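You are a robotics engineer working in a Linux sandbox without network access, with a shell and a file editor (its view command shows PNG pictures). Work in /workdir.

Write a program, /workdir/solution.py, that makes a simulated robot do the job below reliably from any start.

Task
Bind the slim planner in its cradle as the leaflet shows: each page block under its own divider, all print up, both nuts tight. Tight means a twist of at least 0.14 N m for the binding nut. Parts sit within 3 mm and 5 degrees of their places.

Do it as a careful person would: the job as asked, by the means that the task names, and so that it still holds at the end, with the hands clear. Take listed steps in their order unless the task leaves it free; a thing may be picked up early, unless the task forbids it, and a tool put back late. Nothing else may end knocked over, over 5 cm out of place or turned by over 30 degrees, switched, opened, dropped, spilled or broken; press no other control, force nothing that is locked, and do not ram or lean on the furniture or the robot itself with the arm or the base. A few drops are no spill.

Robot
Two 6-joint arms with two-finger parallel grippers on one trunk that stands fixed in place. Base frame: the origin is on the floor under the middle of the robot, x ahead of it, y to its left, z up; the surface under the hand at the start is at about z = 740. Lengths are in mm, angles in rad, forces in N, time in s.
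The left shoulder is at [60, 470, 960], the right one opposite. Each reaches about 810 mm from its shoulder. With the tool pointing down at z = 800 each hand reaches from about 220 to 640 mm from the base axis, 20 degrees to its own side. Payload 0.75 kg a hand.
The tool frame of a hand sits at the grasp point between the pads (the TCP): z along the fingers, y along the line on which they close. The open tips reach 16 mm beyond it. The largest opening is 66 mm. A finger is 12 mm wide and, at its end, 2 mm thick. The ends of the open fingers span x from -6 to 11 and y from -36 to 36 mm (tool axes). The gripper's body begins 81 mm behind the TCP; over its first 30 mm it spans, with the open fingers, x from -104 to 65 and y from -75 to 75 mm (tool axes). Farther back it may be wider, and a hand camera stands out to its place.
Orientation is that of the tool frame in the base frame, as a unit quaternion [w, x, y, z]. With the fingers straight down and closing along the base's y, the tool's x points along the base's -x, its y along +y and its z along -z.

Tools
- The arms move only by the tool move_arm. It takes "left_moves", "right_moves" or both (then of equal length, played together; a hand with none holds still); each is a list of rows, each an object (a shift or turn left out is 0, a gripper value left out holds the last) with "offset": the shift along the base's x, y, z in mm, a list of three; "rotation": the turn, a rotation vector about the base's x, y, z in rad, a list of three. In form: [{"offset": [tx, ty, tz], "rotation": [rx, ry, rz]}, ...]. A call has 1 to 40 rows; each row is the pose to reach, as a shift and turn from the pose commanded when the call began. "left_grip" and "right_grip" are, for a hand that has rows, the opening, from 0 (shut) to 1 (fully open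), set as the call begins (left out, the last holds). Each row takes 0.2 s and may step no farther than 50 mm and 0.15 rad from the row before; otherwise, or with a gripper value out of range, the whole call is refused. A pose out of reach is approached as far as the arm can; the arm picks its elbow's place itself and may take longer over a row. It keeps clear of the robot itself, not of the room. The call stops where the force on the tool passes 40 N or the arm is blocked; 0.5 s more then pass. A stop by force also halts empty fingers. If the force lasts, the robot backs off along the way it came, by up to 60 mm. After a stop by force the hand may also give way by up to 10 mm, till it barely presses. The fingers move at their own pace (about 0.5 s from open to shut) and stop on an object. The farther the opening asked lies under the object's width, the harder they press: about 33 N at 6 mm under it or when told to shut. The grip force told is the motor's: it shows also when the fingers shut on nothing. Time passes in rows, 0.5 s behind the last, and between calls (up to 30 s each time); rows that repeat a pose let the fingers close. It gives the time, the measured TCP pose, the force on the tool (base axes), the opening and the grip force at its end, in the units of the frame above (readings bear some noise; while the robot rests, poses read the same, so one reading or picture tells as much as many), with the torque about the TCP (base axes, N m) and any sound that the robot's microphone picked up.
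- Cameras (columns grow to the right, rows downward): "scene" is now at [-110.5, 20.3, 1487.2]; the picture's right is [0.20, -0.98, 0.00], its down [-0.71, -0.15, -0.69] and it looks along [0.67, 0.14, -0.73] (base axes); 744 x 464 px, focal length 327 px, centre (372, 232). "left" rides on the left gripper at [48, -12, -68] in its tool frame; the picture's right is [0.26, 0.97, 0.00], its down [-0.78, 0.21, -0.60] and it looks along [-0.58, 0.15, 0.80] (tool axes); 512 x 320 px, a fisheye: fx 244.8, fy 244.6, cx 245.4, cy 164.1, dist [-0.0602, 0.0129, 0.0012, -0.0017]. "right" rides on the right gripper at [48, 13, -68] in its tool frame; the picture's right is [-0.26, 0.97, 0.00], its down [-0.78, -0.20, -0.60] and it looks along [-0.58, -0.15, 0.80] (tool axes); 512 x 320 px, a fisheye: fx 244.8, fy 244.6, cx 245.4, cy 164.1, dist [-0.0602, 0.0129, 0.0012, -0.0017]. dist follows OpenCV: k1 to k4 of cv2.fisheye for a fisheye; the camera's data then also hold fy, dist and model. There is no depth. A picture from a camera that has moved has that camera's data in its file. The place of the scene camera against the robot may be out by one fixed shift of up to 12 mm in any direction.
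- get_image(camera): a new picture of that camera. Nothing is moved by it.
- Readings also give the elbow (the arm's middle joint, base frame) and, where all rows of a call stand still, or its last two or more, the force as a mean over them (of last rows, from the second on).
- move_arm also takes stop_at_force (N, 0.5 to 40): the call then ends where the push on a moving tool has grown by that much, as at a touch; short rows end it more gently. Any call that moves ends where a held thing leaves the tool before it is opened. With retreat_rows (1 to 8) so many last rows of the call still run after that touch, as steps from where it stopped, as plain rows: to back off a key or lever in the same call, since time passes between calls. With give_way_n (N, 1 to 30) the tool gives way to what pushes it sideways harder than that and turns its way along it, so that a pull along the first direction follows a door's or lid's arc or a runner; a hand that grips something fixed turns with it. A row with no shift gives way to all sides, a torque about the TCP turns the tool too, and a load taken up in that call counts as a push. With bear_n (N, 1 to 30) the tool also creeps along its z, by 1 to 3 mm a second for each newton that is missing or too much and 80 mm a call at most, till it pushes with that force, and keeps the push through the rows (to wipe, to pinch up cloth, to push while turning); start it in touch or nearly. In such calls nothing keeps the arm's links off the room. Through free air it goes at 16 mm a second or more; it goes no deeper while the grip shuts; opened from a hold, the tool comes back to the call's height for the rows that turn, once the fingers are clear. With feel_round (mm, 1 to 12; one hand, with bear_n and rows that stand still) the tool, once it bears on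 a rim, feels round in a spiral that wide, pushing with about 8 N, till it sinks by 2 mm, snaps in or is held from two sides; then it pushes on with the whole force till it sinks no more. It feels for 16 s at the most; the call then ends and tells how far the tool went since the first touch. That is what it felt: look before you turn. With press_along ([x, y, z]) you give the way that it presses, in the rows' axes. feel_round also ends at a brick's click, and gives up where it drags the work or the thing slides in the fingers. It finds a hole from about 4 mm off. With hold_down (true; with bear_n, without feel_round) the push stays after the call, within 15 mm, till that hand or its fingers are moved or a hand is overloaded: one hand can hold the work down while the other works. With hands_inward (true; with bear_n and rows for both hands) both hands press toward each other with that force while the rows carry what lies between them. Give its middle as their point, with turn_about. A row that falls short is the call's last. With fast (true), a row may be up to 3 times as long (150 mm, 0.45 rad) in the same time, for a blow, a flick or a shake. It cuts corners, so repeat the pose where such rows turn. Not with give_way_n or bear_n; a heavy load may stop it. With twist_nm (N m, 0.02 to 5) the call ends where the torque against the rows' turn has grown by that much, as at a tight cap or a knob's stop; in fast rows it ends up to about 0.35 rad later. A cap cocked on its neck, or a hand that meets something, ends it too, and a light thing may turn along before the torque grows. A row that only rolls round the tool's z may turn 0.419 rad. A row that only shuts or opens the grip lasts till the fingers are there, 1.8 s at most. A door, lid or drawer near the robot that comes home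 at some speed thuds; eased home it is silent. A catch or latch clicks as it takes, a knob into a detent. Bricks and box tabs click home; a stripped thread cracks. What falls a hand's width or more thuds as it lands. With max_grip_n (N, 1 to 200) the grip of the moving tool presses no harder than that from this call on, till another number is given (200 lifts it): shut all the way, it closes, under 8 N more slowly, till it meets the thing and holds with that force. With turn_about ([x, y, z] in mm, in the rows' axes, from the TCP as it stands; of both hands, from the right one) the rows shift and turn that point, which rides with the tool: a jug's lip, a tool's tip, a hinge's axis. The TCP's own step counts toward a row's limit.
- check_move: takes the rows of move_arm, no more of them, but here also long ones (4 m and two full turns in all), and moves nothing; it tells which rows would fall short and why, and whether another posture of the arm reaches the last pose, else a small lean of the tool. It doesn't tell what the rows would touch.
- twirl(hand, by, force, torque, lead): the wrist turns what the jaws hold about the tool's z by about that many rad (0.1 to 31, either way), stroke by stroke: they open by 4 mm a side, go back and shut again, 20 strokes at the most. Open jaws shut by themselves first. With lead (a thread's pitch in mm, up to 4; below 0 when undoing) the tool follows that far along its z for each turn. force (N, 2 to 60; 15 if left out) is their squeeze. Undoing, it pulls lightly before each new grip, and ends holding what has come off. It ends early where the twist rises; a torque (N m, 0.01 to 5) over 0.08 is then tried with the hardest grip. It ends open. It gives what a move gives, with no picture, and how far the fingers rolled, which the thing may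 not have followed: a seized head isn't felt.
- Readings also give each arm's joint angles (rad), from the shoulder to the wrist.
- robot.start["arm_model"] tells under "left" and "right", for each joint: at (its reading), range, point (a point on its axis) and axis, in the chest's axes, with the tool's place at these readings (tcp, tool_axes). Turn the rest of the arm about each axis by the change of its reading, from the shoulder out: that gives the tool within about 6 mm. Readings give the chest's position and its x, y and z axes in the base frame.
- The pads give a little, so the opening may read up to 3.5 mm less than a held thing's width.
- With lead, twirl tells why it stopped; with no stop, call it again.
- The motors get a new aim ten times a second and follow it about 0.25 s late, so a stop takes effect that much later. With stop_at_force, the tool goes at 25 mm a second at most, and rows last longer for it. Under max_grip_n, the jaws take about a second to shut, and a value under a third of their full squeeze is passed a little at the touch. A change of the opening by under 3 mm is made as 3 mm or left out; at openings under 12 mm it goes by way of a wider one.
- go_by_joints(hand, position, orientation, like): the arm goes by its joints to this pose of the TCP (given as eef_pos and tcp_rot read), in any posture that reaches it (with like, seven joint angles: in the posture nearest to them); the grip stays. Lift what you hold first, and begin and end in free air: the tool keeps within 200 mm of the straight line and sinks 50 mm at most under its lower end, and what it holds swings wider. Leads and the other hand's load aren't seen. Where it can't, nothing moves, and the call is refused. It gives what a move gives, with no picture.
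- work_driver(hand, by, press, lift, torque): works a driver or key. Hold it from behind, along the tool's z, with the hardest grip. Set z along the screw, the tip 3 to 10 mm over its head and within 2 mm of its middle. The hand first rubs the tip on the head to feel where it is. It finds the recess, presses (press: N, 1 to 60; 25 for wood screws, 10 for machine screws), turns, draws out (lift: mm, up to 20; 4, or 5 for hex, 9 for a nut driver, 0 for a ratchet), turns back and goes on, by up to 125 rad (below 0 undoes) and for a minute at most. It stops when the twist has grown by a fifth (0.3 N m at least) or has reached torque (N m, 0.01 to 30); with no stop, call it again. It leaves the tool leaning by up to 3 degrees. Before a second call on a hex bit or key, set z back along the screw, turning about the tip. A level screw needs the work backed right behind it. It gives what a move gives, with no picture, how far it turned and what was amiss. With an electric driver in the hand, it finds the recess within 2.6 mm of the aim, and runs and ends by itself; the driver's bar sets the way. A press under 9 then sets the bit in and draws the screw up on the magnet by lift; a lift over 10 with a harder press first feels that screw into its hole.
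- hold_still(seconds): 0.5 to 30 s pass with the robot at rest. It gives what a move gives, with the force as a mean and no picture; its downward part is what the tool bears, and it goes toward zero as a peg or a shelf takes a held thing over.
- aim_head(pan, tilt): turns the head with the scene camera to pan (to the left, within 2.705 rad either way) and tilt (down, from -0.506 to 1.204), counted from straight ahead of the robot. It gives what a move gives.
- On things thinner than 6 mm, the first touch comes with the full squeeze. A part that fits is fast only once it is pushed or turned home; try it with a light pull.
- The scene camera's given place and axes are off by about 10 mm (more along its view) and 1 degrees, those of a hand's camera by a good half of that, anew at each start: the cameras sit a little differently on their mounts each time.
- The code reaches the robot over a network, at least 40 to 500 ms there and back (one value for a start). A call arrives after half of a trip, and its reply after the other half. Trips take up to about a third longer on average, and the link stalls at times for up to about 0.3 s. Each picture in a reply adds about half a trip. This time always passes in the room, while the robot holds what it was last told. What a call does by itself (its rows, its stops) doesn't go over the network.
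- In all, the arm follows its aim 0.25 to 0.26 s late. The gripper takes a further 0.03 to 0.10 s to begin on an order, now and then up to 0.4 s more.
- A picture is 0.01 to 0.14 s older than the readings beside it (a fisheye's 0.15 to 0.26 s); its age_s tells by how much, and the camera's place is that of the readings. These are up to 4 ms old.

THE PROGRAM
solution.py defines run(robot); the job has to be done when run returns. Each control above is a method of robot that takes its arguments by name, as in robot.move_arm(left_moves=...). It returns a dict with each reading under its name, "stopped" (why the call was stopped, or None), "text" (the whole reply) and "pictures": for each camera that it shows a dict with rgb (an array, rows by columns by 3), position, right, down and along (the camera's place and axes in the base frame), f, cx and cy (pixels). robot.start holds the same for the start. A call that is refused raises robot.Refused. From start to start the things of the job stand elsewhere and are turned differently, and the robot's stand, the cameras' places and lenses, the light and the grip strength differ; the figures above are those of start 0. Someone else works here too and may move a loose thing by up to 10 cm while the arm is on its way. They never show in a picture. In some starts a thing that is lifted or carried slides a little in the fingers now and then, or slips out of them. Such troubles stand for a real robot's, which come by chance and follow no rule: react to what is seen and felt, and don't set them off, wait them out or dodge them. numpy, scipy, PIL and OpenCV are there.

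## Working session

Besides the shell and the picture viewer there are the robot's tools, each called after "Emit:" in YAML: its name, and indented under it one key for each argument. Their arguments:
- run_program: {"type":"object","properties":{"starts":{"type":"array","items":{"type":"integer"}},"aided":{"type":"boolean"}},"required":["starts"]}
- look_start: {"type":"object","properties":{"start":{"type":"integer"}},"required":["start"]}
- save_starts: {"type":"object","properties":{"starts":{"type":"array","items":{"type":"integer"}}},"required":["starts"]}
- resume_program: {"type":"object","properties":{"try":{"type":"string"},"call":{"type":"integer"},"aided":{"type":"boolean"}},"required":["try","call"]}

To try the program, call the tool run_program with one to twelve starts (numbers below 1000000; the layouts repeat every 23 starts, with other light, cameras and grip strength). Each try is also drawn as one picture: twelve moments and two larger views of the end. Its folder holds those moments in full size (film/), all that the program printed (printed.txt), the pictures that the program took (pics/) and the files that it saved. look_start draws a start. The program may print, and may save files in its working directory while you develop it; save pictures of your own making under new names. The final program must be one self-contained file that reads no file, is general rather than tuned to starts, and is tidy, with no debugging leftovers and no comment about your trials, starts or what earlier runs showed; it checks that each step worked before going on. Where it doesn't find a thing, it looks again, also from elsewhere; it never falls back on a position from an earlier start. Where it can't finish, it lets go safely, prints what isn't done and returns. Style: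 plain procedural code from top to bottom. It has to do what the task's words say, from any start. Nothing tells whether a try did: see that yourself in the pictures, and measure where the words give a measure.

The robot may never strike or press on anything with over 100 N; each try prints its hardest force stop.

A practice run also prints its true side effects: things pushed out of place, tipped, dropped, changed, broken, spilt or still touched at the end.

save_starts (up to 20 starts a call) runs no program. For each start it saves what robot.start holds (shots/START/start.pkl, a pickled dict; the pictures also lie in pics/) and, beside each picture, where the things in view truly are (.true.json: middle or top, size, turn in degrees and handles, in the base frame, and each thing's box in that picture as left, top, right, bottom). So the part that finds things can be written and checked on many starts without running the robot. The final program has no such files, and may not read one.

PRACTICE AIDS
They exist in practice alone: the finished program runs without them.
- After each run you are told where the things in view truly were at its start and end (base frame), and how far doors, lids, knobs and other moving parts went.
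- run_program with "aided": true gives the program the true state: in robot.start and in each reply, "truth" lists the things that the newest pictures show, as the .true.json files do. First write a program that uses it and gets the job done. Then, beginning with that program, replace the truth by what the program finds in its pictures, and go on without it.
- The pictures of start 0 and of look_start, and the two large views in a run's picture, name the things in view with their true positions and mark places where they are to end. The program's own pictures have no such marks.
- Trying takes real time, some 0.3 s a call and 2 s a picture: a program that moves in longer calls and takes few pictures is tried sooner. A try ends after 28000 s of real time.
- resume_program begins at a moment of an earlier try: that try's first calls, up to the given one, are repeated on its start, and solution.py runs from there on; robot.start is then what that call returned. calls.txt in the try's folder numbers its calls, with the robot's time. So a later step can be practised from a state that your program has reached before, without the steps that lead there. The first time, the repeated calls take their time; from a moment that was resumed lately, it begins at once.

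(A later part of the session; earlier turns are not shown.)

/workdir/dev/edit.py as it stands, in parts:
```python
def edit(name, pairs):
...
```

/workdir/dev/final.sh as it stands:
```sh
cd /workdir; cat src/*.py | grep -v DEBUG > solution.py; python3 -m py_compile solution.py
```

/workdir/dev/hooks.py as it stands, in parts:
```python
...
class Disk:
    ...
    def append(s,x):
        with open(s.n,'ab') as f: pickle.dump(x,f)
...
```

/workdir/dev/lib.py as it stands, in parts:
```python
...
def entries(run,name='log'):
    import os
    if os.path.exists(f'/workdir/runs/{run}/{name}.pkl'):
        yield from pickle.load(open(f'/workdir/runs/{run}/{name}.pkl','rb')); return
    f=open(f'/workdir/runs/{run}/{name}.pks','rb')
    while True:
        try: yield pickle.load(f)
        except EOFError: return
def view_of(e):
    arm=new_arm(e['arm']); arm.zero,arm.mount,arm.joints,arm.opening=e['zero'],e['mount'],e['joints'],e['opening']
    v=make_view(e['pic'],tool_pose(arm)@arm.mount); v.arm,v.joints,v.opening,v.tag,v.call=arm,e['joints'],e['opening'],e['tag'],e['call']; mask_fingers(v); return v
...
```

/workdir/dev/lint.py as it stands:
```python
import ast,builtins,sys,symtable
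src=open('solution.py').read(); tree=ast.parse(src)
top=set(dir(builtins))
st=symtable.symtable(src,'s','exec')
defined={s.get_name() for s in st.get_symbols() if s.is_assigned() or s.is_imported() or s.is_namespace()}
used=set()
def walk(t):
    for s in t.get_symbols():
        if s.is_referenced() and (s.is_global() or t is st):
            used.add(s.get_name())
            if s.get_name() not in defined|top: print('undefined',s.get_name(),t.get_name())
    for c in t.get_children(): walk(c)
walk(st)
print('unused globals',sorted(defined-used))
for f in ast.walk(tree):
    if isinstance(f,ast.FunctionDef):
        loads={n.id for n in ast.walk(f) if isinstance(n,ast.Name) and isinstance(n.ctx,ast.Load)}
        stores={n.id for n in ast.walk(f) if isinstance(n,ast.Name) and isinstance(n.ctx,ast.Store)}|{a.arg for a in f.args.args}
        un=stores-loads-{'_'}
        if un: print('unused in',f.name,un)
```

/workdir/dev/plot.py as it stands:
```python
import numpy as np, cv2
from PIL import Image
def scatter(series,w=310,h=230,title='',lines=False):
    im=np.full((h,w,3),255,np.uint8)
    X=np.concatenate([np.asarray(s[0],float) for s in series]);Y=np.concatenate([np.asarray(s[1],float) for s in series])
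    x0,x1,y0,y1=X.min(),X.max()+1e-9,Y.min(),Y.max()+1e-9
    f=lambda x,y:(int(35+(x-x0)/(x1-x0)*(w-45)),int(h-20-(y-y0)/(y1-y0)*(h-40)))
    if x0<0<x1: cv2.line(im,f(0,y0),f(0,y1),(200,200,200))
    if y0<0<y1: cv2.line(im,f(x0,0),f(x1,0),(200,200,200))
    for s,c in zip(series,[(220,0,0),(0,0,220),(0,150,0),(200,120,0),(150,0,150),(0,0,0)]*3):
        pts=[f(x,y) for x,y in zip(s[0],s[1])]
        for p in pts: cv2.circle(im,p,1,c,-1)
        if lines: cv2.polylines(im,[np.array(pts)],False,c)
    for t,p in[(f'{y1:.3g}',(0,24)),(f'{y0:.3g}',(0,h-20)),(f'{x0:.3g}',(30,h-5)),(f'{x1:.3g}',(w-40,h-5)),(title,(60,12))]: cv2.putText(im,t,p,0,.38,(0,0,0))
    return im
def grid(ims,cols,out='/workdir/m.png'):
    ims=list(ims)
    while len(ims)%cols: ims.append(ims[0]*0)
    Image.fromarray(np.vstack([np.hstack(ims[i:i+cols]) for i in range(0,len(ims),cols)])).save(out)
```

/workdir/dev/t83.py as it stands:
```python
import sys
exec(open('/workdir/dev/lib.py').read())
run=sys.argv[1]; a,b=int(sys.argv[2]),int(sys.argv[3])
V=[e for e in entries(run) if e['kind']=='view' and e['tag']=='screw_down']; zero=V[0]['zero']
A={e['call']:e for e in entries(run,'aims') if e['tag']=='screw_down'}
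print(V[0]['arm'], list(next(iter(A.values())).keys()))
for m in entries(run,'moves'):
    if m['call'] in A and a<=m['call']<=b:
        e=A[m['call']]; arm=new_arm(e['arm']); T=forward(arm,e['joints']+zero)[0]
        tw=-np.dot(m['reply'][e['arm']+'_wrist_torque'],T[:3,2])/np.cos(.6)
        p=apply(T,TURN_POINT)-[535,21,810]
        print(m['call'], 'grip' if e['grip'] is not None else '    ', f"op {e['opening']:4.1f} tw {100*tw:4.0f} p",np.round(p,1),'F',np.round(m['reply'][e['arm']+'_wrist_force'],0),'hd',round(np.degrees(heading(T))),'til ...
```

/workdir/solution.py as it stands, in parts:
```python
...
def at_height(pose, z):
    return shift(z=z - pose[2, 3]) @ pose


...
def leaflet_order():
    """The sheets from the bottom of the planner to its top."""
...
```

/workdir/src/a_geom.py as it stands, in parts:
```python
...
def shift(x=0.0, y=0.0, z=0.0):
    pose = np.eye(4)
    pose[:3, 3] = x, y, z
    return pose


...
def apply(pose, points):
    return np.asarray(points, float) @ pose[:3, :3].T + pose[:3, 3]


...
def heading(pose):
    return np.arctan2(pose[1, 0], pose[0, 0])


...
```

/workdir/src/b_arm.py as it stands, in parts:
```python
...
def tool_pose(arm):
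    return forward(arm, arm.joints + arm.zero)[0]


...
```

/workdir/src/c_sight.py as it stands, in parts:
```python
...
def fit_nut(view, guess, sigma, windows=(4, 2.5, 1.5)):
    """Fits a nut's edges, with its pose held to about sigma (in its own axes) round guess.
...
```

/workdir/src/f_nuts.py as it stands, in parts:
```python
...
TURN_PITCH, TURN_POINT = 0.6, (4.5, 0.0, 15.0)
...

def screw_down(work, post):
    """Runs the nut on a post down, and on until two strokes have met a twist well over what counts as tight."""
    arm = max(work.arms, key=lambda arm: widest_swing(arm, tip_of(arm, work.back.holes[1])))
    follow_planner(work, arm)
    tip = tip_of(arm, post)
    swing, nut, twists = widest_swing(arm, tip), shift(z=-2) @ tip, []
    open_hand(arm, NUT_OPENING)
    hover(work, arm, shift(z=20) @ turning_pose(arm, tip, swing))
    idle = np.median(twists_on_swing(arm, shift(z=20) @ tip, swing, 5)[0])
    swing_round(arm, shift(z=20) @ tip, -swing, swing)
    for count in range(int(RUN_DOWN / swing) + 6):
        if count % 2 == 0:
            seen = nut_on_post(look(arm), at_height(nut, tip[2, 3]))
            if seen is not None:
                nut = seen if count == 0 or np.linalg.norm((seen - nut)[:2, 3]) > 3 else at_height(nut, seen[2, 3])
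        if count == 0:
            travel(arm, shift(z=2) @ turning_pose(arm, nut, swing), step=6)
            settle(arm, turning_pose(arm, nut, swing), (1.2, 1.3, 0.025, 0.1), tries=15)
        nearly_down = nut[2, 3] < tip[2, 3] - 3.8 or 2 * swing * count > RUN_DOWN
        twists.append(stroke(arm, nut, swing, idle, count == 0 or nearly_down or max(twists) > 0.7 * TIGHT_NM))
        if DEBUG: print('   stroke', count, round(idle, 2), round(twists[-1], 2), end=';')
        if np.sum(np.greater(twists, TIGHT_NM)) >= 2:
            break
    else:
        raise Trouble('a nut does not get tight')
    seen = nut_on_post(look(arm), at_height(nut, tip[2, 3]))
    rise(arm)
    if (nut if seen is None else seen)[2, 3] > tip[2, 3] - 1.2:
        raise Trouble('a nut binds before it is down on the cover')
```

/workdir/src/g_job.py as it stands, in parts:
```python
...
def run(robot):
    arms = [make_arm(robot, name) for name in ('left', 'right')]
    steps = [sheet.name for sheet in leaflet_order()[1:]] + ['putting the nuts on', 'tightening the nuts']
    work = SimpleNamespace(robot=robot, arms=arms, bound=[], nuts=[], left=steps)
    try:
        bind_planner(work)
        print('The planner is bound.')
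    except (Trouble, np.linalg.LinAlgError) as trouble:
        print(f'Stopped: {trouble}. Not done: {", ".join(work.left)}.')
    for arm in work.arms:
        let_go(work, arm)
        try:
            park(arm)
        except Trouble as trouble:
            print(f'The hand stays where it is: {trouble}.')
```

```bash
cd /workdir; for d in runs/054_* runs/056_* runs/041_*; do echo $d $(stat -c %y $d/calls.txt | cut -c12-19) $(grep -h "^END" $d/printed.txt | cut -c1-80) $(tail -1 $d/calls.txt); done; python3 dev/t83.py 056_start115 925 1030 | cut -c1-90
```

```text
runs/054_start110 00:00:00 1269 2077.2 s go_by_joints
runs/054_start111 00:00:00 1178 1807.7 s go_by_joints
runs/054_start112 00:00:00 1116 1757.2 s go_by_joints
runs/054_start113 00:00:00 1213 1912.3 s go_by_joints
runs/054_start114 00:00:00 1139 1974.6 s go_by_joints
runs/054_start115 00:00:00 1649 2235.3 s move_arm
runs/054_start116 00:00:00 1395 2244.4 s go_by_joints
runs/054_start117 00:00:00 1182 1838.4 s move_arm
runs/054_start118 00:00:00 1098 1901.0 s go_by_joints
runs/054_start119 00:00:00 1100 1971.1 s go_by_joints
runs/054_start120 00:00:00 685 1114.4 s go_by_joints
runs/054_start121 00:00:00 1134 1953.4 s go_by_joints
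runs/056_start115 00:00:00 END calls 1135 rss 209 cpu 58 wall 3330 recoveries 5 1135 1732.4 s go_by_joints
runs/056_start117 00:00:00 END calls 1106 rss 210 cpu 61 wall 4141 recoveries 0 1106 2145.8 s go_by_joints
runs/056_start120 00:00:00 END calls 1132 rss 209 cpu 61 wall 4197 recoveries 1 1132 2081.0 s go_by_joints
runs/041_start70 00:00:00 1147 1890.5 s go_by_joints
runs/041_start73 00:00:00 1177 1948.7 s go_by_joints
runs/041_start76 00:00:00 1282 1977.9 s go_by_joints
runs/041_start77 00:00:00 46 76.9 s move_arm
runs/041_start78 00:00:00 1122 1732.2 s go_by_joints
runs/041_start79 00:00:00 1165 1817.4 s go_by_joints
runs/041_start81 00:00:00 1248 1887.7 s go_by_joints
runs/041_start83 00:00:00 1238 1984.8 s go_by_joints
runs/041_start85 00:00:00 1097 1792.0 s go_by_joints
runs/041_start87 00:00:00 1081 1733.8 s go_by_joints
runs/041_start88 00:00:00 1091 1699.4 s go_by_joints
runs/041_start90 00:00:00 1398 2461.3 s go_by_joints
left ['call', 'tag', 'arm', 'before', 'aim0', 'aims', 'joints', 'aim', 'opening', 'grip']
925      op 30.8 tw   -0 p [-46.9 -22.   53.8] F [ 1. -1. -4.] hd 0 tilt 29.4
927      op 30.8 tw    3 p [-1.8 -0.7 46.9] F [-8. 10.  0.] hd -175 tilt 34.0
928      op 30.8 tw    4 p [-2.1  0.4 18.6] F [ 0. -2.  2.] hd -175 tilt 34.0
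929      op 30.8 tw   -2 p [-2.1 -0.3 21.7] F [ 7. -9. -3.] hd 166 tilt 34.3
930      op 30.8 tw   -5 p [-2.1 -0.2 22.5] F [ 8. -9. -2.] hd 146 tilt 34.2
931      op 30.8 tw   -2 p [-2.1 -0.6 24.1] F [-7.  6.  1.] hd 127 tilt 34.4
932      op 30.8 tw    4 p [-1.7  0.1 24.4] F [-4.  3.  1.] hd 107 tilt 34.3
933      op 30.8 tw    1 p [-2.3  0.8 22.9] F [-10.   7.   1.] hd 88 tilt 34.4
934      op 30.8 tw    1 p [-2.2 -0.1 22.8] F [-7. 10.  1.] hd -175 tilt 34.2
937      op 30.7 tw   -4 p [-3.6  1.2  2.1] F [-1.  1.  2.] hd -175 tilt 34.2
938      op 30.8 tw    3 p [-3.1 -0.1  2.5] F [-0.  1. -0.] hd -174 tilt 34.7
939 grip op 17.7 tw   30 p [-2.4 -0.1  2.6] F [  7. -10.   1.] hd 177 tilt 34.3
940 grip op 30.7 tw    1 p [-4.1  0.7  3.9] F [-7. 10.  2.] hd -175 tilt 34.1
941 grip op 17.6 tw   24 p [-2.9  0.   4.1] F [  7. -10.  -1.] hd 177 tilt 34.4
942 grip op 30.6 tw   -1 p [-2.8  1.3  3.1] F [-6.  8.  0.] hd -175 tilt 34.5
945      op 30.6 tw   -4 p [-3.8 -0.7 48.9] F [ 0. -0. -4.] hd -175 tilt 33.9
959 grip op 30.6 tw   -0 p [-43.7 -23.   38.1] F [ 4. -5.  0.] hd 0 tilt 29.5
960      op 30.6 tw   -3 p [-44.2 -23.3  53.3] F [ 1.  0. -4.] hd 0 tilt 29.3
962      op 30.6 tw   -1 p [-1.4  0.1 48. ] F [-6.  7.  1.] hd -175 tilt 34.5
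963      op 30.6 tw   -1 p [-3.2  0.2 20.8] F [ 1. -1.  2.] hd -175 tilt 34.1
964      op 30.6 tw    4 p [-2.   0.4 22.5] F [ 7. -9. -3.] hd 166 tilt 34.3
965      op 30.6 tw   -3 p [-2.   0.3 22. ] F [ 7. -7. -2.] hd 146 tilt 34.4
966      op 30.6 tw   -3 p [-1.1  0.4 23.3] F [-8.  6.  1.] hd 127 tilt 34.5
967      op 30.6 tw    1 p [-1.9  0.3 23.5] F [-8.  7.  1.] hd 107 tilt 34.4
968      op 30.6 tw    0 p [-2.2  0.9 22.6] F [-11.   6.   0.] hd 88 tilt 34.3
969      op 30.6 tw    2 p [-2.7  0.7 22.8] F [-7. 10.  1.] hd -175 tilt 34.3
972      op 30.6 tw   -1 p [-3.   0.6  2.7] F [0. 1. 2.] hd -175 tilt 34.2
973 grip op 17.7 tw   23 p [-2.2 -0.   2.6] F [  7. -10.  -2.] hd 177 tilt 34.4
974      op 17.9 tw   23 p [-2.  -0.   2.7] F [ 6. -8. -1.] hd 167 tilt 34.4
975 grip op 30.9 tw   -1 p [-3.1  0.9  3.8] F [-7. 10.  1.] hd -175 tilt 34.4
976 grip op 17.8 tw  -11 p [-1.7  0.1  4.4] F [  8. -10.  -1.] hd 175 tilt 34.7
977      op 17.8 tw   37 p [-2.   0.1  3.9] F [ 6. -8. -0.] hd 167 tilt 34.5
978 grip op 30.9 tw   -0 p [-4.3 -0.1  4.2] F [-7. 11.  1.] hd -175 tilt 34.1
981      op 30.9 tw   -3 p [-4.7 -0.5 49. ] F [-0. -1. -3.] hd -175 tilt 33.5
1004 grip op 30.9 tw   -1 p [-41.1 -25.6  42.3] F [ 4. -4.  1.] hd 0 tilt 29.5
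1005      op 30.9 tw   -2 p [-41.3 -26.4  54.4] F [ 0.  0. -4.] hd 0 tilt 29.3
1007      op 30.9 tw    1 p [-3.   1.  46.7] F [-6.  8.  1.] hd -175 tilt 33.9
1008      op 30.9 tw   -2 p [-2.2  0.5 18.7] F [ 0. -1.  2.] hd -175 tilt 33.9
1009      op 30.9 tw   -3 p [-2.5 -0.4 21.6] F [ 7. -9. -2.] hd 166 tilt 34.3
1010      op 30.9 tw    1 p [-1.9 -0.7 22.5] F [ 8. -8. -2.] hd 146 tilt 34.4
1011      op 30.9 tw   -4 p [-2.7  0.3 22.4] F [-8.  6.  1.] hd 127 tilt 34.4
1012      op 30.9 tw   -2 p [-1.5  0.6 23.3] F [-8.  6.  1.] hd 107 tilt 34.2
1013      op 30.9 tw    0 p [-1.6  0.9 22.5] F [-11.   8.   1.] hd 88 tilt 34.3
1014      op 30.9 tw   -1 p [-2.3  0.3 22.9] F [-5.  7.  0.] hd -175 tilt 34.1
1017      op 30.9 tw    1 p [-2.8  0.6  2.6] F [ 1. -2.  2.] hd -174 tilt 34.0
1018 grip op 17.9 tw  -12 p [-1.8  0.1  2.3] F [  8. -10.  -1.] hd 175 tilt 34.1
1019      op 17.7 tw   20 p [-1.9 -0.2  2.4] F [ 7. -9. -2.] hd 167 tilt 34.3
1020      op 17.8 tw   15 p [-1.7 -0.   2.4] F [ 6. -7. -2.] hd 157 tilt 34.1
1021      op 17.8 tw   16 p [-1.8 -0.1  2.2] F [ 6. -6. -3.] hd 147 tilt 34.1
1022      op 18.5 tw   16 p [-1.7 -0.2  2. ] F [ 6. -7. -2.] hd 137 tilt 34.4
1023      op 18.9 tw    5 p [-2.  -0.6  2. ] F [-6.  6.  1.] hd 127 tilt 34.4
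1024      op 18.9 tw   -5 p [-2.2 -0.7  2. ] F [-8.  7.  2.] hd 117 tilt 34.3
1025      op 17.9 tw  -17 p [-2.3  0.1  2.1] F [-8.  5.  1.] hd 106 tilt 34.4
1026      op 17.8 tw   18 p [-2.4  0.3  2.2] F [-9.  6.  1.] hd 98 tilt 34.4
1027      op 18.5 tw   22 p [-2.   0.2  2.2] F [-9.  5.  2.] hd 89 tilt 34.4
1028 grip op 31.5 tw    2 p [-2.8 -0.5  2.7] F [-8. 10.  2.] hd -175 tilt 34.3
1029 grip op 18.6 tw   27 p [-1.4 -0.2  3.5] F [ 5. -6. -1.] hd 177 tilt 34.4
1030 grip op 30.6 tw   -5 p [-2.7 -0.4  2.9] F [-6. 10.  1.] hd -175 tilt 34.2
```

```bash
cd /workdir; sed -n 264,326p src/c_sight.py; grep -n "IN_CRADLE" src/*.py | head -3; sed -n 362,400p src/c_sight.py; sed -n 462,492p src/c_sight.py; ls runs | tail -45 | tr '\n' ' '
```

```text
    return view.rgb @ np.float32(paint / np.linalg.norm(paint))


def fit_sheet(view, sheet, guess, sigma, windows=(9, 5, 3, 2)):
    """Fits the sheet's outline and holes, with its pose held to about sigma (in its own axes) round guess.

    Gives the pose, the information on it, and the shares of the outline in view and of the holes that agree."""
    start, change, on_page = inverse(view.camera) @ guess, np.zeros(7), sheet.kind == 'page'
    along = np.cross(sheet.outward, [0, 0, 1])
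    layers = [(~on_page, contrast(view, sheet))] + [(on_page, view.rgb.min(axis=2))] * int(on_page.any())
    pixels, across, found = np.zeros((len(along), 2)), np.zeros((len(along), 2)), np.zeros(len(along), bool)
    for window in windows:
        pose = start @ twist(change)
        for own, image in layers:
            pixels[own], across[own], found[own] = find_edges(view, image, pose, sheet.points[own], along[own],
                                                              sheet.outward[own], window, 4)
        expected = project(view, apply(pose, sheet.points))
        flank = -misses(view, pose, sheet.points - [0, 0, sheet.thickness], expected, across)
        shown = (sample(view.clear, expected) > 0.99) & ((flank < 0.7) | (sheet.kind != 'rim'))
        used = shown & found

        def residuals(seven):
            return (misses(view, start @ twist(seven), sheet.points[used], pixels[used], across[used]) - seven[6]) / 0.5

        change, left, information = solve(residuals, change, [*sigma, 0.3], window / 2.5)
    good = np.zeros(len(used), bool)
    good[used] = np.abs(left) < 1.8
    shared = information[6, :6]
    information = information[:6, :6] - np.outer(shared, shared) / (information[6, 6] + 0.3 ** -2)
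    return SimpleNamespace(pose=guess @ twist(change), share=good.sum() / max(shown.sum(), 0.4 * len(shown)),
                           holes=np.sum(good & (sheet.kind == 'hole')) / 28, information=information)


def covers(thing, places, margin=0.0):
    """Which of the places lie over or under a flat, oblong thing."""
    half = np.add([thing.length / 2, thing.width / 2], margin)
    return (np.abs(apply(inverse(thing.pose), places)[..., :2]) < half).all(axis=-1)


def sight(view, sheet, guess, reach, swing, sigma, allowed=None, least=0.7):
    """Searches for a sheet and fits it, either way round. Gives the fit, or None if the view does not show it well."""
    pose, score = search(view, sheet, guess, reach, swing, allowed)
    if score < 0.35:
        return None
    fits = [fit_sheet(view, sheet, pose @ turn('z', angle), sigma) for angle in (0, np.pi)]
    fit = fits[1] if fits[1].holes > fits[0].holes + 0.3 else fits[0]
    return fit if fit.share > least else None


def facing(view, pose):
    """The cosine of the angle at which a view meets a face; below zero from behind."""
    eye = apply(inverse(pose), view.camera[:3, 3])
    return eye[2] / np.linalg.norm(eye)


def shows_print(view, sheet, pose):
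    """Whether the middle of the face at this pose is broken by anything that is not of the sheet's own colour."""
    x, y = np.meshgrid(np.arange(-42, 42.1, 0.7), np.arange(-15, 9.1, 0.7))
    pixels = project(view, apply(inverse(view.camera) @ pose, np.stack([x, y, 0 * x], axis=-1)))
    shown = sample(view.clear, pixels) > 0.99
    return np.sum(shown & (sample(colour_map(view.rgb, sheet.colour), pixels) < 0.7)) >= 0.06 * shown.sum()


src/e_sheets.py:152:IN_CRADLE = [4, 4, 1, 0.002, 0.002, 0.05]
src/e_sheets.py:503:        fit = sight(look(arm), top, guess @ on_top, 16, 0.1, IN_CRADLE, least=0.5 if work.bound else 0.7)
    return places[peaks][np.argsort(-score[peaks])]


def nut_outline(view, pose):
    """Points on the edges that a nut shows to a view, their directions along and outward, and which are the bore's."""
    eye = apply(inverse(pose), view.camera[:3, 3])
    up, toward = np.array([0, 0, np.sign(eye[2])]), eye * [1, 1, 0] / np.hypot(*eye[:2])
    sides = SPOKES[(SPOKES @ eye - NUT_RADIUS) > 0.12 * np.linalg.norm(eye)]
    rings = [(SPOKES, NUT_RADIUS, 1), (sides, NUT_RADIUS, -1),
             (SPOKES[::2] if abs(eye[2]) > 0.3 * np.linalg.norm(eye) else [], BORE_RADIUS, 1)]
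    rows = [(radius * spoke + face * up * NUT_HEIGHT / 2, np.cross(spoke, up), spoke + face * up)
            for spokes, radius, face in rings for spoke in spokes]
    bore = np.arange(len(rows)) >= len(SPOKES) + len(sides)
    if np.hypot(*eye[:2]) > 0.5 * np.linalg.norm(eye):
        angle = np.arccos(NUT_RADIUS / np.hypot(*eye[:2]))
        flanks = [apply(turn('z', side * angle), toward) for side in (-1, 1)]
        rows += [(NUT_RADIUS * flank + z * up, up, flank) for flank in flanks for z in (-2.5, 0, 2.5)]
    return *np.array(rows).transpose(1, 0, 2), np.r_[bore, np.zeros(len(rows) - len(bore), bool)]


def fit_nut(view, guess, sigma, windows=(4, 2.5, 1.5)):
    """Fits a nut's edges, with its pose held to about sigma (in its own axes) round guess.

    Gives the pose, and the share of the edges in view that agrees."""
    start, change, image = inverse(view.camera) @ guess, np.zeros(7), np.dstack([view.rgb, 60 * view.brass])
    for window in windows:
        points, along, outward, bore = nut_outline(view, guess @ twist(change))
        pixels, across, found = find_edges(view, image, start @ twist(change), points, along, outward, window, 5)
        shown = sample(view.clear, pixels) > 0.99
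        used = shown & found

        def residuals(seven):
            off = misses(view, start @ twist(seven), points[used], pixels[used], across[used])
            return (off - seven[6] * bore[used]) / 0.5

        change, left, _ = solve(residuals, change, [*sigma, 0.5], window / 2, rounds=4)
    share = np.sum(np.abs(left) < 1.5) / max(shown.sum(), 0.5 * len(shown))
    return SimpleNamespace(pose=guess @ twist(change), share=share)


# ---------------------------------------------------------------- calibration

def calibrate(arms, sheets, sightings):
    """Fits the joints' zero errors, the cameras' mounts and the sheets' level poses to sightings (view, sheet, fit)."""
    floor, ceiling = [0.2] * 3 + [0.002] * 3, [30] * 3 + [0.3] * 3
    measured = [(inverse(fit.pose) @ view.camera, weigher(fit.information / 3, floor, ceiling))
                for view, _, fit in sightings]
    views = list({id(view): view for view, _, _ in sightings}.values())
    starts = [sheet.pose for sheet in sheets]

    def residuals(unknowns):
        errors = []
        for arm, own in zip(arms, unknowns[:12 * len(arms)].reshape(-1, 12)):
            arm.zero, arm.mount = own[:6], arm.finger_fit @ twist(own[6:])
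            errors.append(arm.finger_weight @ own[6:])
        for sheet, start, own in zip(sheets, starts, unknowns[12 * len(arms):].reshape(-1, 4)):
            sheet.pose = shift(*own[:3]) @ start @ turn('z', own[3])
        for view in views:
            view.camera = forward(view.arm, view.joints + view.arm.zero)[0] @ view.arm.mount
        for (view, sheet, _), (camera, weight) in zip(sightings, measured):
            error = camera @ inverse(view.camera) @ sheet.pose
            rotation = (error[[2, 0, 1], [1, 2, 0]] - error[[1, 2, 0], [2, 0, 1]]) / 2
            errors.append(weight @ np.r_[error[:3, 3], rotation])
        return np.concatenate(errors)

    sigma = ([0.06] * 6 + [8] * 3 + [0.02] * 3) * len(arms) + [40, 40, 10, 0.2] * len(sheets)
    unknowns = np.zeros(len(sigma))
    for soft in (100, 10, 2.5):
        unknowns, left, _ = solve(residuals, unknowns, sigma, soft, rounds=3)
    return left
040_start49 040_start51 040_start52 040_start57 040_start59 040_start61 040_start63 041_start70 041_start73 041_start76 041_start77 041_start78 041_start79 041_start81 041_start83 041_start85 041_start87 041_start88 041_start90 046_start20 047_start20 048_start20 049_start20 050_start20 051_start20 052_start101 052_start102 053_start101 053_start102 054_start110 054_start111 054_start112 054_start113 054_start114 054_start115 054_start116 054_start117 054_start118 054_start119 054_start120 054_start121 055_start120 056_start115 056_start117 056_start120 
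```

```bash
cd /workdir; cat > dev/t85.py <<'E'
import sys
exec(open('/workdir/dev/lib.py').read())
for run in sys.argv[1:]:
    try: E=[e for e in entries(run) if e['kind']=='view' and e['tag']=='screw_down']
    except Exception as ex: print(run,'no log'); continue
    if not E: print(run,'none'); continue
    out=[]
    for e in E:
        v=view_of(e); T=tool_pose(v.arm); p=apply(T,TURN_POINT)
        if p[0]<490 or p[2]>818: continue
        best=None
        for x,y,z in itertools.product((0,2,-2),(0,2,-2),(0,)):
            f=fit_nut(v,shift(*p+[x,y,z]),[1.5,1.5,2,0.002,0.002,0.001])
            if best is None or f.share>best.share: best=f
        f=fit_nut(v,best.pose,[1,1,1,0.1,0.1,0.001],(2.5,1.5))
        out.append((e['call'],np.degrees(-f.pose[1,2]),np.degrees(f.pose[0,2]),f.share))
    o=np.array(out)
    print(run,E[0]['arm'],'hd',round(np.degrees(heading(T))),'roll',np.round(o[-14:,1],1),'med %.1f pitch %.1f'%(np.median(o[:,1]),np.median(o[:,2])), o[-14:,0].astype(int) if '115' in run else '')
E
time python3 dev/t85.py 056_start115 056_start117 056_start120 040_start20 040_start52 040_start57 040_start61 040_start49 040_start51 040_start59 040_start63 041_start70 041_start73
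```

```text
056_start115 left hd -177 roll [-0.7 -0.9 -0.3 -0.5 -0.5 -0.5  0.3 -0.2 -0.1 -0.5 -0.6 -0.2 -0.8 -0.2] med -0.5 pitch -1.4 [ 814  820  826  832  847  872  896  901  944  980 1032 1069 1120 1128]
056_start117 left hd 179 roll [-0.4 -0.1 -0.2 -0.3 -0.2 -0.5 -0.2 -0.1  0.1 -0.2 -0.2 -0.2 -0.1 -0. ] med -0.2 pitch -0.4 
056_start120 left hd 179 roll [-1.  -0.6 -0.5 -0.4 -0.3 -0.6 -0.7 -0.5 -0.4 -0.4 -0.8 -0.4 -0.6 -0.2] med -0.5 pitch 0.3 
040_start20 left hd -174 roll [ 0.1  0.1  0.2  0.1  0.1  0.2 -0.1  0.   0.2  0.2  0.5  0.3  0.4  0.4] med 0.2 pitch 0.0 
040_start52 left hd -175 roll [-0.4 -0.5 -0.5  0.1 -0.  -0.7 -0.4 -0.5 -0.6 -0.7 -0.7 -0.7 -0.5 -0.6] med -0.5 pitch -0.1 
040_start57 left hd 177 roll [ 0.3 -0.3 -0.2 -0.4  0.7 -0.  -0.2  0.4 -0.1  0.2 -0.4 -0.3  0.1  0.2] med -0.1 pitch -0.6 
040_start61 left hd -177 roll [-0.5 -0.3 -0.3 -0.3 -0.5 -0.7 -0.7 -0.3 -0.3 -0.2 -0.3 -0.3 -0.2 -0.3] med -0.3 pitch -0.1 
040_start49 left hd -175 roll [-0.7 -0.5 -0.4 -0.4 -0.4 -0.7  0.1 -0.3 -0.5  0.   0.1 -0.2 -0.5 -0.5] med -0.4 pitch -0.0 
040_start51 left hd -177 roll [-0.6 -0.5 -0.6 -0.4 -0.6 -0.6 -0.9 -0.4 -0.3 -0.4 -0.9 -0.8 -0.4 -1.1] med -0.6 pitch 0.2 
040_start59 left hd -178 roll [-0.1 -0.1 -0.3 -0.  -0.1 -0.3 -0.4  0.1  0.3  0.  -0.2  0.   0.  -0.1] med -0.1 pitch -0.3 
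040_start63 left hd -177 roll [-0.6 -0.6 -0.2 -0.6 -0.4 -0.4 -0.2 -0.1 -0.6  0.1 -0.5 -0.7 -0.4 -0.8] med -0.5 pitch 0.2 
041_start70 no log
041_start73 no log
real	0m20.071s
user	0m19.697s
sys	0m0.738s
```

```bash
cd /workdir; cat > dev/t86.py <<'E'
import sys,json,glob,os,numpy as np
np.set_printoptions(precision=1,suppress=True,linewidth=220)
for run in sys.argv[1:]:
    fs=sorted(glob.glob(f'/workdir/runs/{run}/pics/*_left.json'),key=lambda f:int(os.path.basename(f).split('_')[0]))
    rows=[]
    for f in fs:
        j=json.load(open(f)); a=np.array(j['along']); p=np.array(j['position'])
        if a[0]>0.8 and p[2]<890 and p[0]>400: rows.append([int(os.path.basename(f).split('_')[0]),*p])
    r=np.array(rows)
    if not len(r): print(run,'none'); continue
    r=r[:22]
    print(run,len(r)); print('  n',r[:,0].astype(int)); print('  x',r[:,1]-np.median(r[1:6,1])); print('  z',r[:,3]-r[1,3])
E
python3 dev/t86.py 056_start115 054_start11{0,1,2,3,4,5,6,8,9} 054_start121
```

```text
056_start115 22
  n [ 821  839  845  852  858  864  871  877  883  890  905  931  955  960  996 1005 1032 1041 1078 1094 1122 1132]
  x [ 0.   0.   0.8 -0.6 -0.7  0.6 -1.1 -0.8  0.   0.3 -0.4 -0.1 -1.5  1.5  4.   2.9  3.9  1.8  4.4  3.3  3.6  2.6]
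  z [17.3  0.  -0.3 -1.6 -2.  -2.1 -3.  -3.2 -4.5 -4.5 -3.  -6.7 -4.7 -3.  18.1 -1.9 17.4 -0.8 18.1 -2.1 17.4 -2.8]
054_start110 17
  n [ 937  956  962  968  974  981  987  993  999 1006 1028 1051 1073 1085 1290 1315 1327]
  x [-1.4  0.  -0.1  0.5  0.5  0.   0.2 -0.1 -0.9  0.5 -0.1  0.1 -0.9 -0.5  2.7  2.9  3.2]
  z [20.7  0.  -0.3 -1.7 -1.3 -1.9 -1.7 -3.4 -3.1 -3.8 -4.4 -4.4 -4.9 -5.4 20.4 -5.  -5.4]
054_start111 16
  n [ 877  895  901  907  914  920  926  933  939  945  952  976 1001 1014 1207 1235]
  x [ 0.2  1.4 -0.2 -0.2  0.   0.5  1.   0.9  0.  -0.1  0.2  1.5  0.5 -0.5  0.3  0.3]
  z [20.1  0.   0.7  0.1 -0.6 -1.4 -0.5 -1.8 -2.5 -2.  -2.4 -3.1 -4.  -3.4 19.7 -4.4]
054_start112 16
  n [ 828  846  853  860  867  875  882  888  895  901  907  932  956  970 1145 1173]
  x [ 1.3  0.1 -0.4  0.6  0.  -0.1  0.2  0.6 -0.4 -0.1 -0.3  0.2 -0.2 -0.4  1.7  0.4]
  z [18.9  0.  -0.6 -0.7 -1.1 -1.3 -1.8 -2.4 -2.7 -4.2 -3.7 -4.  -4.7 -4.6 19.1 -4.1]
054_start113 16
  n [ 932  949  955  962  968  974  980  987  993  999 1006 1030 1055 1068 1246 1272]
  x [ 1.9 -1.2  0.4  0.   0.  -0.5  0.5  0.2  0.5  0.   1.3  1.9  0.2  0.   2.5  1.8]
  z [17.5  0.  -1.3 -1.1 -2.4 -2.2 -2.2 -4.4 -3.2 -5.5 -4.3 -5.2 -5.7 -6.1 20.6 -4.3]
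054_start114 18
  n [ 839  858  864  871  877  883  890  896  902  908  915  921  935  958 1133 1162 1185 1197]
  x [-0.8 -0.4  0.4  0.   0.7 -0.1  0.5  0.9  0.5  0.5  0.2 -0.2  1.1  0.2  3.4  3.5  3.   3.7]
  z [18.4  0.  -0.7  0.2 -2.1 -2.5 -3.3 -3.2 -2.8 -3.8 -3.8 -3.8 -3.7 -3.7 19.1 -3.8 -3.6 -3.4]
054_start115 18
  n [ 814  831  837  844  850  856  863  869  875  884  891  897  922  935  996 1018 1045 1392]
  x [ 0.4  0.   0.1 -0.3  0.  -0.2 -1.1 -0.3  0.3  2.7  6.9  7.1  7.7  7.3  8.3  5.8  7.2  7.4]
  z [18.2  0.  -0.4 -1.5 -1.5 -1.4 -2.4 -3.  -2.3 -3.2  0.   0.4 -0.7 -0.3 17.  -1.9 17.3 17.6]
054_start116 17
  n [ 979  994 1000 1006 1012 1019 1025 1031 1037 1044 1050 1070 1077 1097 1423 1444 1455]
  x [-0.4  0.2 -0.5  0.  -0.2  0.7 -0.3 -0.2  0.1  0.2  0.   0.7 -0.1  0.3  0.1  1.   0.7]
  z [20.1  0.   0.1 -0.8 -0.7 -2.2 -2.5 -2.7 -2.3 -3.1 -3.6 -4.5 -4.1 -5.5 20.3 -4.  -3.2]
054_start118 16
  n [ 804  827  833  840  846  852  859  865  871  878  884  890  915  928 1124 1154]
  x [-1.4  0.1  0.9 -1.   0.  -0.2 -1.  -0.1 -0.2  0.  -0.4  0.5  0.2  0.8 -1.7 -1.9]
  z [19.7  0.   0.4  0.6 -1.1 -1.5 -2.2 -3.3 -2.5 -2.7 -3.1 -3.1 -3.9 -4.3 22.3 -3.1]
054_start119 16
  n [ 840  855  861  868  874  880  886  893  899  905  911  918  924  945 1134 1158]
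  x [-1.5  0.   0.1 -0.2 -0.2  0.  -0.3 -0.7 -0.4 -0.3 -0.3 -0.4  0.   0.5 -2.  -1.7]
  z [21.1  0.   1.3  1.1 -0.9 -0.3 -1.4 -1.7 -1.2 -2.3 -1.8 -2.9 -2.9 -4.2 20.3 -4.9]
054_start121 16
  n [ 839  856  862  868  875  881  887  894  900  906  913  937  962  975 1166 1191]
  x [ 0.3  0.  -0.7  0.3  0.1  0.  -0.7 -0.7  0.6 -0.3 -0.3 -0.1  0.3  0.6  0.8  1.3]
  z [19.5  0.  -0.2 -0.1 -1.1 -2.2 -2.  -2.8 -1.8 -3.3 -3.5 -4.3 -3.9 -4.1 19.8 -3.9]
```

```bash
cd /workdir; cp -r src src_bak_056; cat > dev/e11.py <<'E'
import sys; sys.path.insert(0,'/workdir/dev')
from edit import edit
edit('/workdir/src/f_nuts.py',[
("""def screw_down(work, post):
""",'''def held_back(work, post, nut):
    """Where to grip a nut: toward where it was first gripped, since following it can push the planner out."""
    first = work.first_gripped.setdefault(tuple(post), nut)
    return shift(np.clip(first[0, 3] - nut[0, 3], -2, 2)) @ nut


def screw_down(work, post):
'''),
("nut = seen if count == 0 or np.linalg.norm((seen - nut)[:2, 3]) > 3 else at_height(nut, seen[2, 3])",
 "nut = held_back(work, post, seen) if count == 0 else at_height(nut, seen[2, 3])"),
])
edit('/workdir/src/g_job.py',[("bound=[], nuts=[], left=steps","bound=[], nuts=[], first_gripped={}, left=steps")])
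E
cat dev/edit.py | head -20; python3 dev/e11.py; diff -r src src_bak_056; sh dev/final.sh; python3 dev/lint.py; awk 'length>120' solution.py; grep -n "DEBUG\|pickle\|open(" solution.py; wc -l solution.py
python3 - <<'E'
import sys; sys.path.insert(0,'/workdir')
import solution as s, numpy as np
from types import SimpleNamespace as N
w=N(first_gripped={}); post=s.leaflet_order()[0].holes[::-1][0]; print(post, type(post))
for x in (535,538,533.5,545): print(s.held_back(w,post,s.shift(x,21,810))[:3,3])
E
diff dev/final_054.py solution.py | grep -c '^[<>]'
```

```text
def edit(name, pairs):
    p='/workdir/src/'+name; t=open(p).read()
    for a,b in pairs:
        if isinstance(a,tuple):
            i=t.index(a[0]); j=t.index(a[1],i); t=t[:i]+b+t[j:]
        else:
            assert t.count(a)==1,(name,t.count(a),a)
            t=t.replace(a,b)
    open(p,'w').write(t)
unused globals ['run']
1966 solution.py
[50. 21.  0.] <class 'numpy.ndarray'>
101
Traceback (most recent call last):
  File "/workdir/dev/e11.py", line 3, in <module>
    edit('/workdir/src/f_nuts.py',[
    ~~~~^^^^^^^^^^^^^^^^^^^^^^^^^^^
    ("""def screw_down(work, post):
    ^^^^^^^^^^^^^^^^^^^^^^^^^^^^^^^
    ...<9 lines>...
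     "nut = held_back(work, post, seen) if count == 0 else at_height(nut, seen[2, 3])"),
     ^^^^^^^^^^^^^^^^^^^^^^^^^^^^^^^^^^^^^^^^^^^^^^^^^^^^^^^^^^^^^^^^^^^^^^^^^^^^^^^^^^^
    ])
    ^^
  File "/workdir/dev/edit.py", line 2, in edit
    p='/workdir/src/'+name; t=open(p).read()
                              ~~~~^^^
FileNotFoundError: [Errno 2] No such file or directory: '/workdir/src//workdir/src/f_nuts.py'
Traceback (most recent call last):
  File "<stdin>", line 5, in <module>
AttributeError: module 'solution' has no attribute 'held_back'
```

```bash
cd /workdir; sed -n 1,22p src/a_geom.py; grep -n "#" src/*.py | cut -c1-170
```

```text
"""Binds the slim planner: stacks its sheets on the two posts in the leaflet's order, then sets on both nuts and
tightens them.

The head's camera finds things roughly, and the hands' cameras measure them closely, once arms and cameras have been
calibrated on the sheets themselves. Each step is checked by sight or by feel, and done anew if it has not worked.
"""
import itertools
from functools import partial
from types import SimpleNamespace

import cv2
import numpy as np
from scipy.ndimage import gaussian_filter1d, map_coordinates, maximum_filter1d
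from scipy.spatial.transform import Rotation


class Trouble(Exception):
    """A step did not work out; the text tells which."""


# ---------------------------------------------------------------- poses (4 x 4, mm and rad)

src/a_geom.py:21:# ---------------------------------------------------------------- poses (4 x 4, mm and rad)
src/b_arm.py:1:# ---------------------------------------------------------------- the arms
src/b_arm.py:6:JOINT_HIGH = np.array([3.0, 1.22, 2.35, 2.9, 2.1, 2.98])  # the elbow's limit keeps the hand off the shoulder
src/c_sight.py:2:# ---------------------------------------------------------------- pictures
src/c_sight.py:5:            blue=(212, 16, 0.27))  # middle, spread, least saturation
src/c_sight.py:74:# ---------------------------------------------------------------- fitting outlines to edges
src/c_sight.py:161:# ---------------------------------------------------------------- the sheets
src/c_sight.py:162:# A sheet's pose lies in the middle of its printed face, with x along it and y toward its holes.
src/c_sight.py:345:# ---------------------------------------------------------------- the nuts
src/c_sight.py:346:# A nut's pose lies in its middle, with z along its bore.
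src/c_sight.py:463:# ---------------------------------------------------------------- calibration
src/d_setup.py:3:# ---------------------------------------------------------------- getting to know the place
src/e_sheets.py:3:# ---------------------------------------------------------------- keeping clear
src/e_sheets.py:148:# ---------------------------------------------------------------- handling the sheets
src/f_nuts.py:3:# ---------------------------------------------------------------- putting the nuts on
src/f_nuts.py:248:# ---------------------------------------------------------------- tightening the nuts
src/f_nuts.py:249:# The far post is beyond the reach of upright fingers. So they lean, and swing round the post with the nut between them.
src/g_job.py:3:# ---------------------------------------------------------------- the job
```

```bash
cd /workdir; sed -i "s#'/workdir/src/#'#" dev/e11.py; python3 dev/e11.py; diff -r src src_bak_056; sh dev/final.sh; python3 dev/lint.py; awk 'length>120' solution.py; grep -n "DEBUG\|pickle\|open(" solution.py; wc -l solution.py
python3 - <<'E'
import sys; sys.path.insert(0,'/workdir')
import solution as s, numpy as np
from types import SimpleNamespace as N
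w=N(first_gripped={}); post=s.leaflet_order()[0].holes[::-1][0]; print(post, type(post))
for x in (535,538,533.5,545): print(s.held_back(w,post,s.shift(x,21,810))[:3,3])
E
rm -rf __pycache__; diff dev/final_054.py solution.py
```

```text
diff -r src/f_nuts.py src_bak_056/f_nuts.py
304,309d303
< def held_back(work, post, nut):
<     """Where to grip a nut: toward where it was first gripped, since following it can push the planner out."""
<     first = work.first_gripped.setdefault(tuple(post), nut)
<     return shift(np.clip(first[0, 3] - nut[0, 3], -2, 2)) @ nut
< 
< 
324c318
<                 nut = held_back(work, post, seen) if count == 0 else at_height(nut, seen[2, 3])
---
>                 nut = seen if count == 0 or np.linalg.norm((seen - nut)[:2, 3]) > 3 else at_height(nut, seen[2, 3])
diff -r src/g_job.py src_bak_056/g_job.py
52c52
<     work = SimpleNamespace(robot=robot, arms=arms, bound=[], nuts=[], first_gripped={}, left=steps)
---
>     work = SimpleNamespace(robot=robot, arms=arms, bound=[], nuts=[], left=steps)
unused globals ['run']
1972 solution.py
[50. 21.  0.] <class 'numpy.ndarray'>
[535.  21. 810.]
[536.  21. 810.]
[535.  21. 810.]
[543.  21. 810.]
95c95
< JOINT_HIGH = np.array([3.0, 1.22, 3.0, 2.9, 2.1, 2.98])
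---
> JOINT_HIGH = np.array([3.0, 1.22, 2.35, 2.9, 2.1, 2.98])  # the elbow's limit keeps the hand off the shoulder
158c158
<     """Whether the arm gets there with so many rad to spare in every joint."""
---
>     """Whether the arm gets there with so many rad to spare in every joint, and not by tipping its wrist over."""
160c160,162
<     return joints is not None and (joints > JOINT_LOW + spare).all() and (joints < JOINT_HIGH - spare).all()
---
>     if joints is None or (abs(joints[3]) > 1.4 and joints[4] < 0.6):
>         return False
>     return (joints > JOINT_LOW + spare).all() and (joints < JOINT_HIGH - spare).all()
871,873c873,875
<     """The pose, drawn toward the shoulder as far as it takes to be within reach, or None."""
<     inward = (arm.shoulder - tool[:3, 3]) * [1, 1, 0]
<     poses = (shift(*inward * distance / np.linalg.norm(inward)) @ tool for distance in range(0, 240, 3))
---
>     """The pose, shifted toward the shoulder or from it as far as it takes to be within reach; or None."""
>     inward, distances = (arm.shoulder - tool[:3, 3]) * [1, 1, 0], sorted(range(-120, 240, 3), key=abs)
>     poses = (shift(*inward * distance / np.linalg.norm(inward)) @ tool for distance in distances)
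1039a1042,1052
> def lift_clear(arm):
>     """Lifts the hand and makes the motors' aim known again: where it is or, failing that, at its resting place."""
>     try:
>         rise(arm)
>         jump(arm, reachable(arm, tool_pose(arm)))
>     except Trouble:
>         if tool_pose(arm)[2, 3] < TRAVEL_Z - 25:
>             raise
>         jump(arm, resting_pose(arm))
> 
> 
1045,1046c1058
<                 rise(arm)
<                 jump(arm, reachable(arm, tool_pose(arm)))
---
>                 lift_clear(arm)
1049,1050c1061
<             rise(arm)
<             return jump(arm, reachable(arm, tool_pose(arm)))
---
>             return lift_clear(arm)
1230c1241
<     """Views of a place from two sides, by the nearer hand."""
---
>     """Views of a place from several sides, by the nearer hand."""
1233c1244,1245
<     for tool in (viewpoint(arm, pose, 0.5, 0, yaw) for yaw in (0.6, -0.6)):
---
>     near = np.linalg.norm((pose[:3, 3] - arm.shoulder)[:2]) < 400
>     for tool in (viewpoint(arm, pose, 0.5, 0, yaw) for yaw in ((1.6, -1.6, np.pi) if near else (0.6, -0.6))):
1569c1581
< LEAD_IN = 5.0
---
> LEAD_IN, BRIGHT_TIP = 5.0, 0.8
1725,1726c1737,1738
<     above = up_the_arc(arm, touch, 5)
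<     travel(arm, shift(z=18) @ above @ inverse(held), step=8)
---
>     above = up_the_arc(arm, touch, 7.5)
>     travel(arm, shift(z=16) @ above @ inverse(held), step=8)
1730,1731c1742,1745
<         before, held = held, checked_nut(arm, held, look(arm))
<         if np.linalg.norm((tool_pose(arm) @ (held - before))[:2, 3]) < 0.4:
---
>         view = look(arm)
>         before, held = held, checked_nut(arm, held, view)
>         slid = np.linalg.norm((tool_pose(arm) @ (held - before))[:2, 3]) > 0.4
>         if not slid or tip_in_bore(view, tool_pose(arm) @ held) > BRIGHT_TIP:
1743c1757,1759
<     """Dips the held nut over a post, at slightly different places, until the tip is in its bore; then lets go."""
---
>     """Dips the held nut over a post, at slightly different places, until the tip is in its bore; then lets go.
> 
>     A nut that may be on the post is not taken back to where it came from, as it would lift the planner."""
1749c1765,1767
<         held, view = dip(arm, checked_nut(arm, held, look(arm)), touch)
---
>         held = checked_nut(arm, held, look(arm))
>         source, arm.source = arm.source, None
>         held, view = dip(arm, held, touch)
1751,1752c1769,1771
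<         sunk = (touch - nut)[2, 3]
<         if sunk > np.interp(tip_in_bore(view, nut), (0.4, 0.9), (3.5, 0.2)) and np.linalg.norm((tip - nut)[:2, 3]) < 3:
---
>         brightness, off = tip_in_bore(view, nut), (nut - touch)[:3, 3]
>         sunk = -off[2] > np.interp(brightness, (0.4, BRIGHT_TIP), (3.5, 0.8)) and np.hypot(*(nut - tip)[:2, 3]) < 3
>         if sunk or brightness > BRIGHT_TIP:
1754a1774
>         arm.source = source
1805c1825,1826
< TURN_GRIP_N, TIGHT_NM, RUN_DOWN = 25, 0.21, 36.0
---
> RUN_GRIP_N, TIGHT_GRIP_N = 25, 31
> TIGHT_NM, RUN_DOWN = 0.23, 32.0
1828,1829c1849,1852
< def twists_on_swing(arm, nut, swing, stops, **first):
<     """Swings the hand clockwise round a nut. Gives the twist (N m) about the post at so many stops on the way."""
---
> def twists_on_swing(arm, nut, swing, stops, most=np.inf, **first):
>     """Swings the hand clockwise round a nut, and reads the twist (N m) about the post at so many stops on the way.
> 
>     Ends early at a twist over most. Gives the twists, and the angle at which it ended."""
1834c1857,1859
<     return np.array(twists)
---
>         if twists[-1] > most:
>             break
>     return twists, end
1837c1862
< def stroke(arm, nut, swing, force, stops):
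---
> def stroke(arm, nut, swing, idle, carefully):
1840c1865,1866
<     Gives the twists on the way."""
---
>     A careful stroke ends as soon as the nut is tight. Gives the most twist beyond idle, that of a swing in the air."""
>     stops, force = (int(swing / 0.085), TIGHT_GRIP_N) if carefully else (1, RUN_GRIP_N)
1842c1868,1869
<     twists = twists_on_swing(arm, shift(z=-2.5) @ nut, swing, stops, wait=4, **grip_order(arm, 0, force))
---
>     twists, end = twists_on_swing(arm, shift(z=-2.5) @ nut, swing, stops, idle + TIGHT_NM, wait=4,
>                                   **grip_order(arm, 0, force))
1845,1846c1872,1879
<     swing_round(arm, nut, -swing, swing, wait=2 if stops == 1 else 5, **grip_order(arm, NUT_OPENING))
<     return twists
---
>     swing_round(arm, nut, end, swing, wait=5 if carefully else 2, **grip_order(arm, NUT_OPENING))
>     return max(twists) - idle
> 
> 
> def held_back(work, post, nut):
>     """Where to grip a nut: toward where it was first gripped, since following it can push the planner out."""
>     first = work.first_gripped.setdefault(tuple(post), nut)
>     return shift(np.clip(first[0, 3] - nut[0, 3], -2, 2)) @ nut
1850c1883
<     """Runs the nut on a post down, and on until it slips in the fingers at a twist well over what counts as tight."""
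---
>     """Runs the nut on a post down, and on until two strokes have met a twist well over what counts as tight."""
1854c1887
<     swing, nut, peaks = widest_swing(arm, tip), shift(z=-2) @ tip, []
---
>     swing, nut, twists = widest_swing(arm, tip), shift(z=-2) @ tip, []
1857c1890
<     idle = np.median(twists_on_swing(arm, shift(z=20) @ tip, swing, 5))
---
>     idle = np.median(twists_on_swing(arm, shift(z=20) @ tip, swing, 5)[0])
1863c1896
<                 nut = seen if count == 0 or np.linalg.norm((seen - nut)[:2, 3]) > 3 else at_height(nut, seen[2, 3])
---
>                 nut = held_back(work, post, seen) if count == 0 else at_height(nut, seen[2, 3])
1867,1871c1900,1902
<         nearly_down = peaks or nut[2, 3] < tip[2, 3] - 3.8 or 2 * swing * count > RUN_DOWN
<         stops = int(swing / 0.085) if nearly_down or count == 0 else 1
<         twists = stroke(arm, nut, swing, TURN_GRIP_N + 6 * (len(peaks) > 2), stops) - idle
<         peaks += [twists.max()] * int(twists.max() > 0.7 * TIGHT_NM)
<         if np.sum(np.greater(peaks, TIGHT_NM)) >= 2:
---
>         nearly_down = nut[2, 3] < tip[2, 3] - 3.8 or 2 * swing * count > RUN_DOWN
>         twists.append(stroke(arm, nut, swing, idle, count == 0 or nearly_down or max(twists) > 0.7 * TIGHT_NM))
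>         if np.sum(np.greater(twists, TIGHT_NM)) >= 2:
1930c1961
<     work = SimpleNamespace(robot=robot, arms=arms, bound=[], nuts=[], left=steps)
---
>     work = SimpleNamespace(robot=robot, arms=arms, bound=[], nuts=[], first_gripped={}, left=steps)
```

```bash
cd /workdir; cp solution.py dev/final_057.py; cp -r src src_bak_057; md5sum solution.py; df -h /workdir | tail -1
```

```text
f83758a97b4e749385b21c5c38a3b014  solution.py
/dev/vda        252G  9.2G   73G  12% /
```

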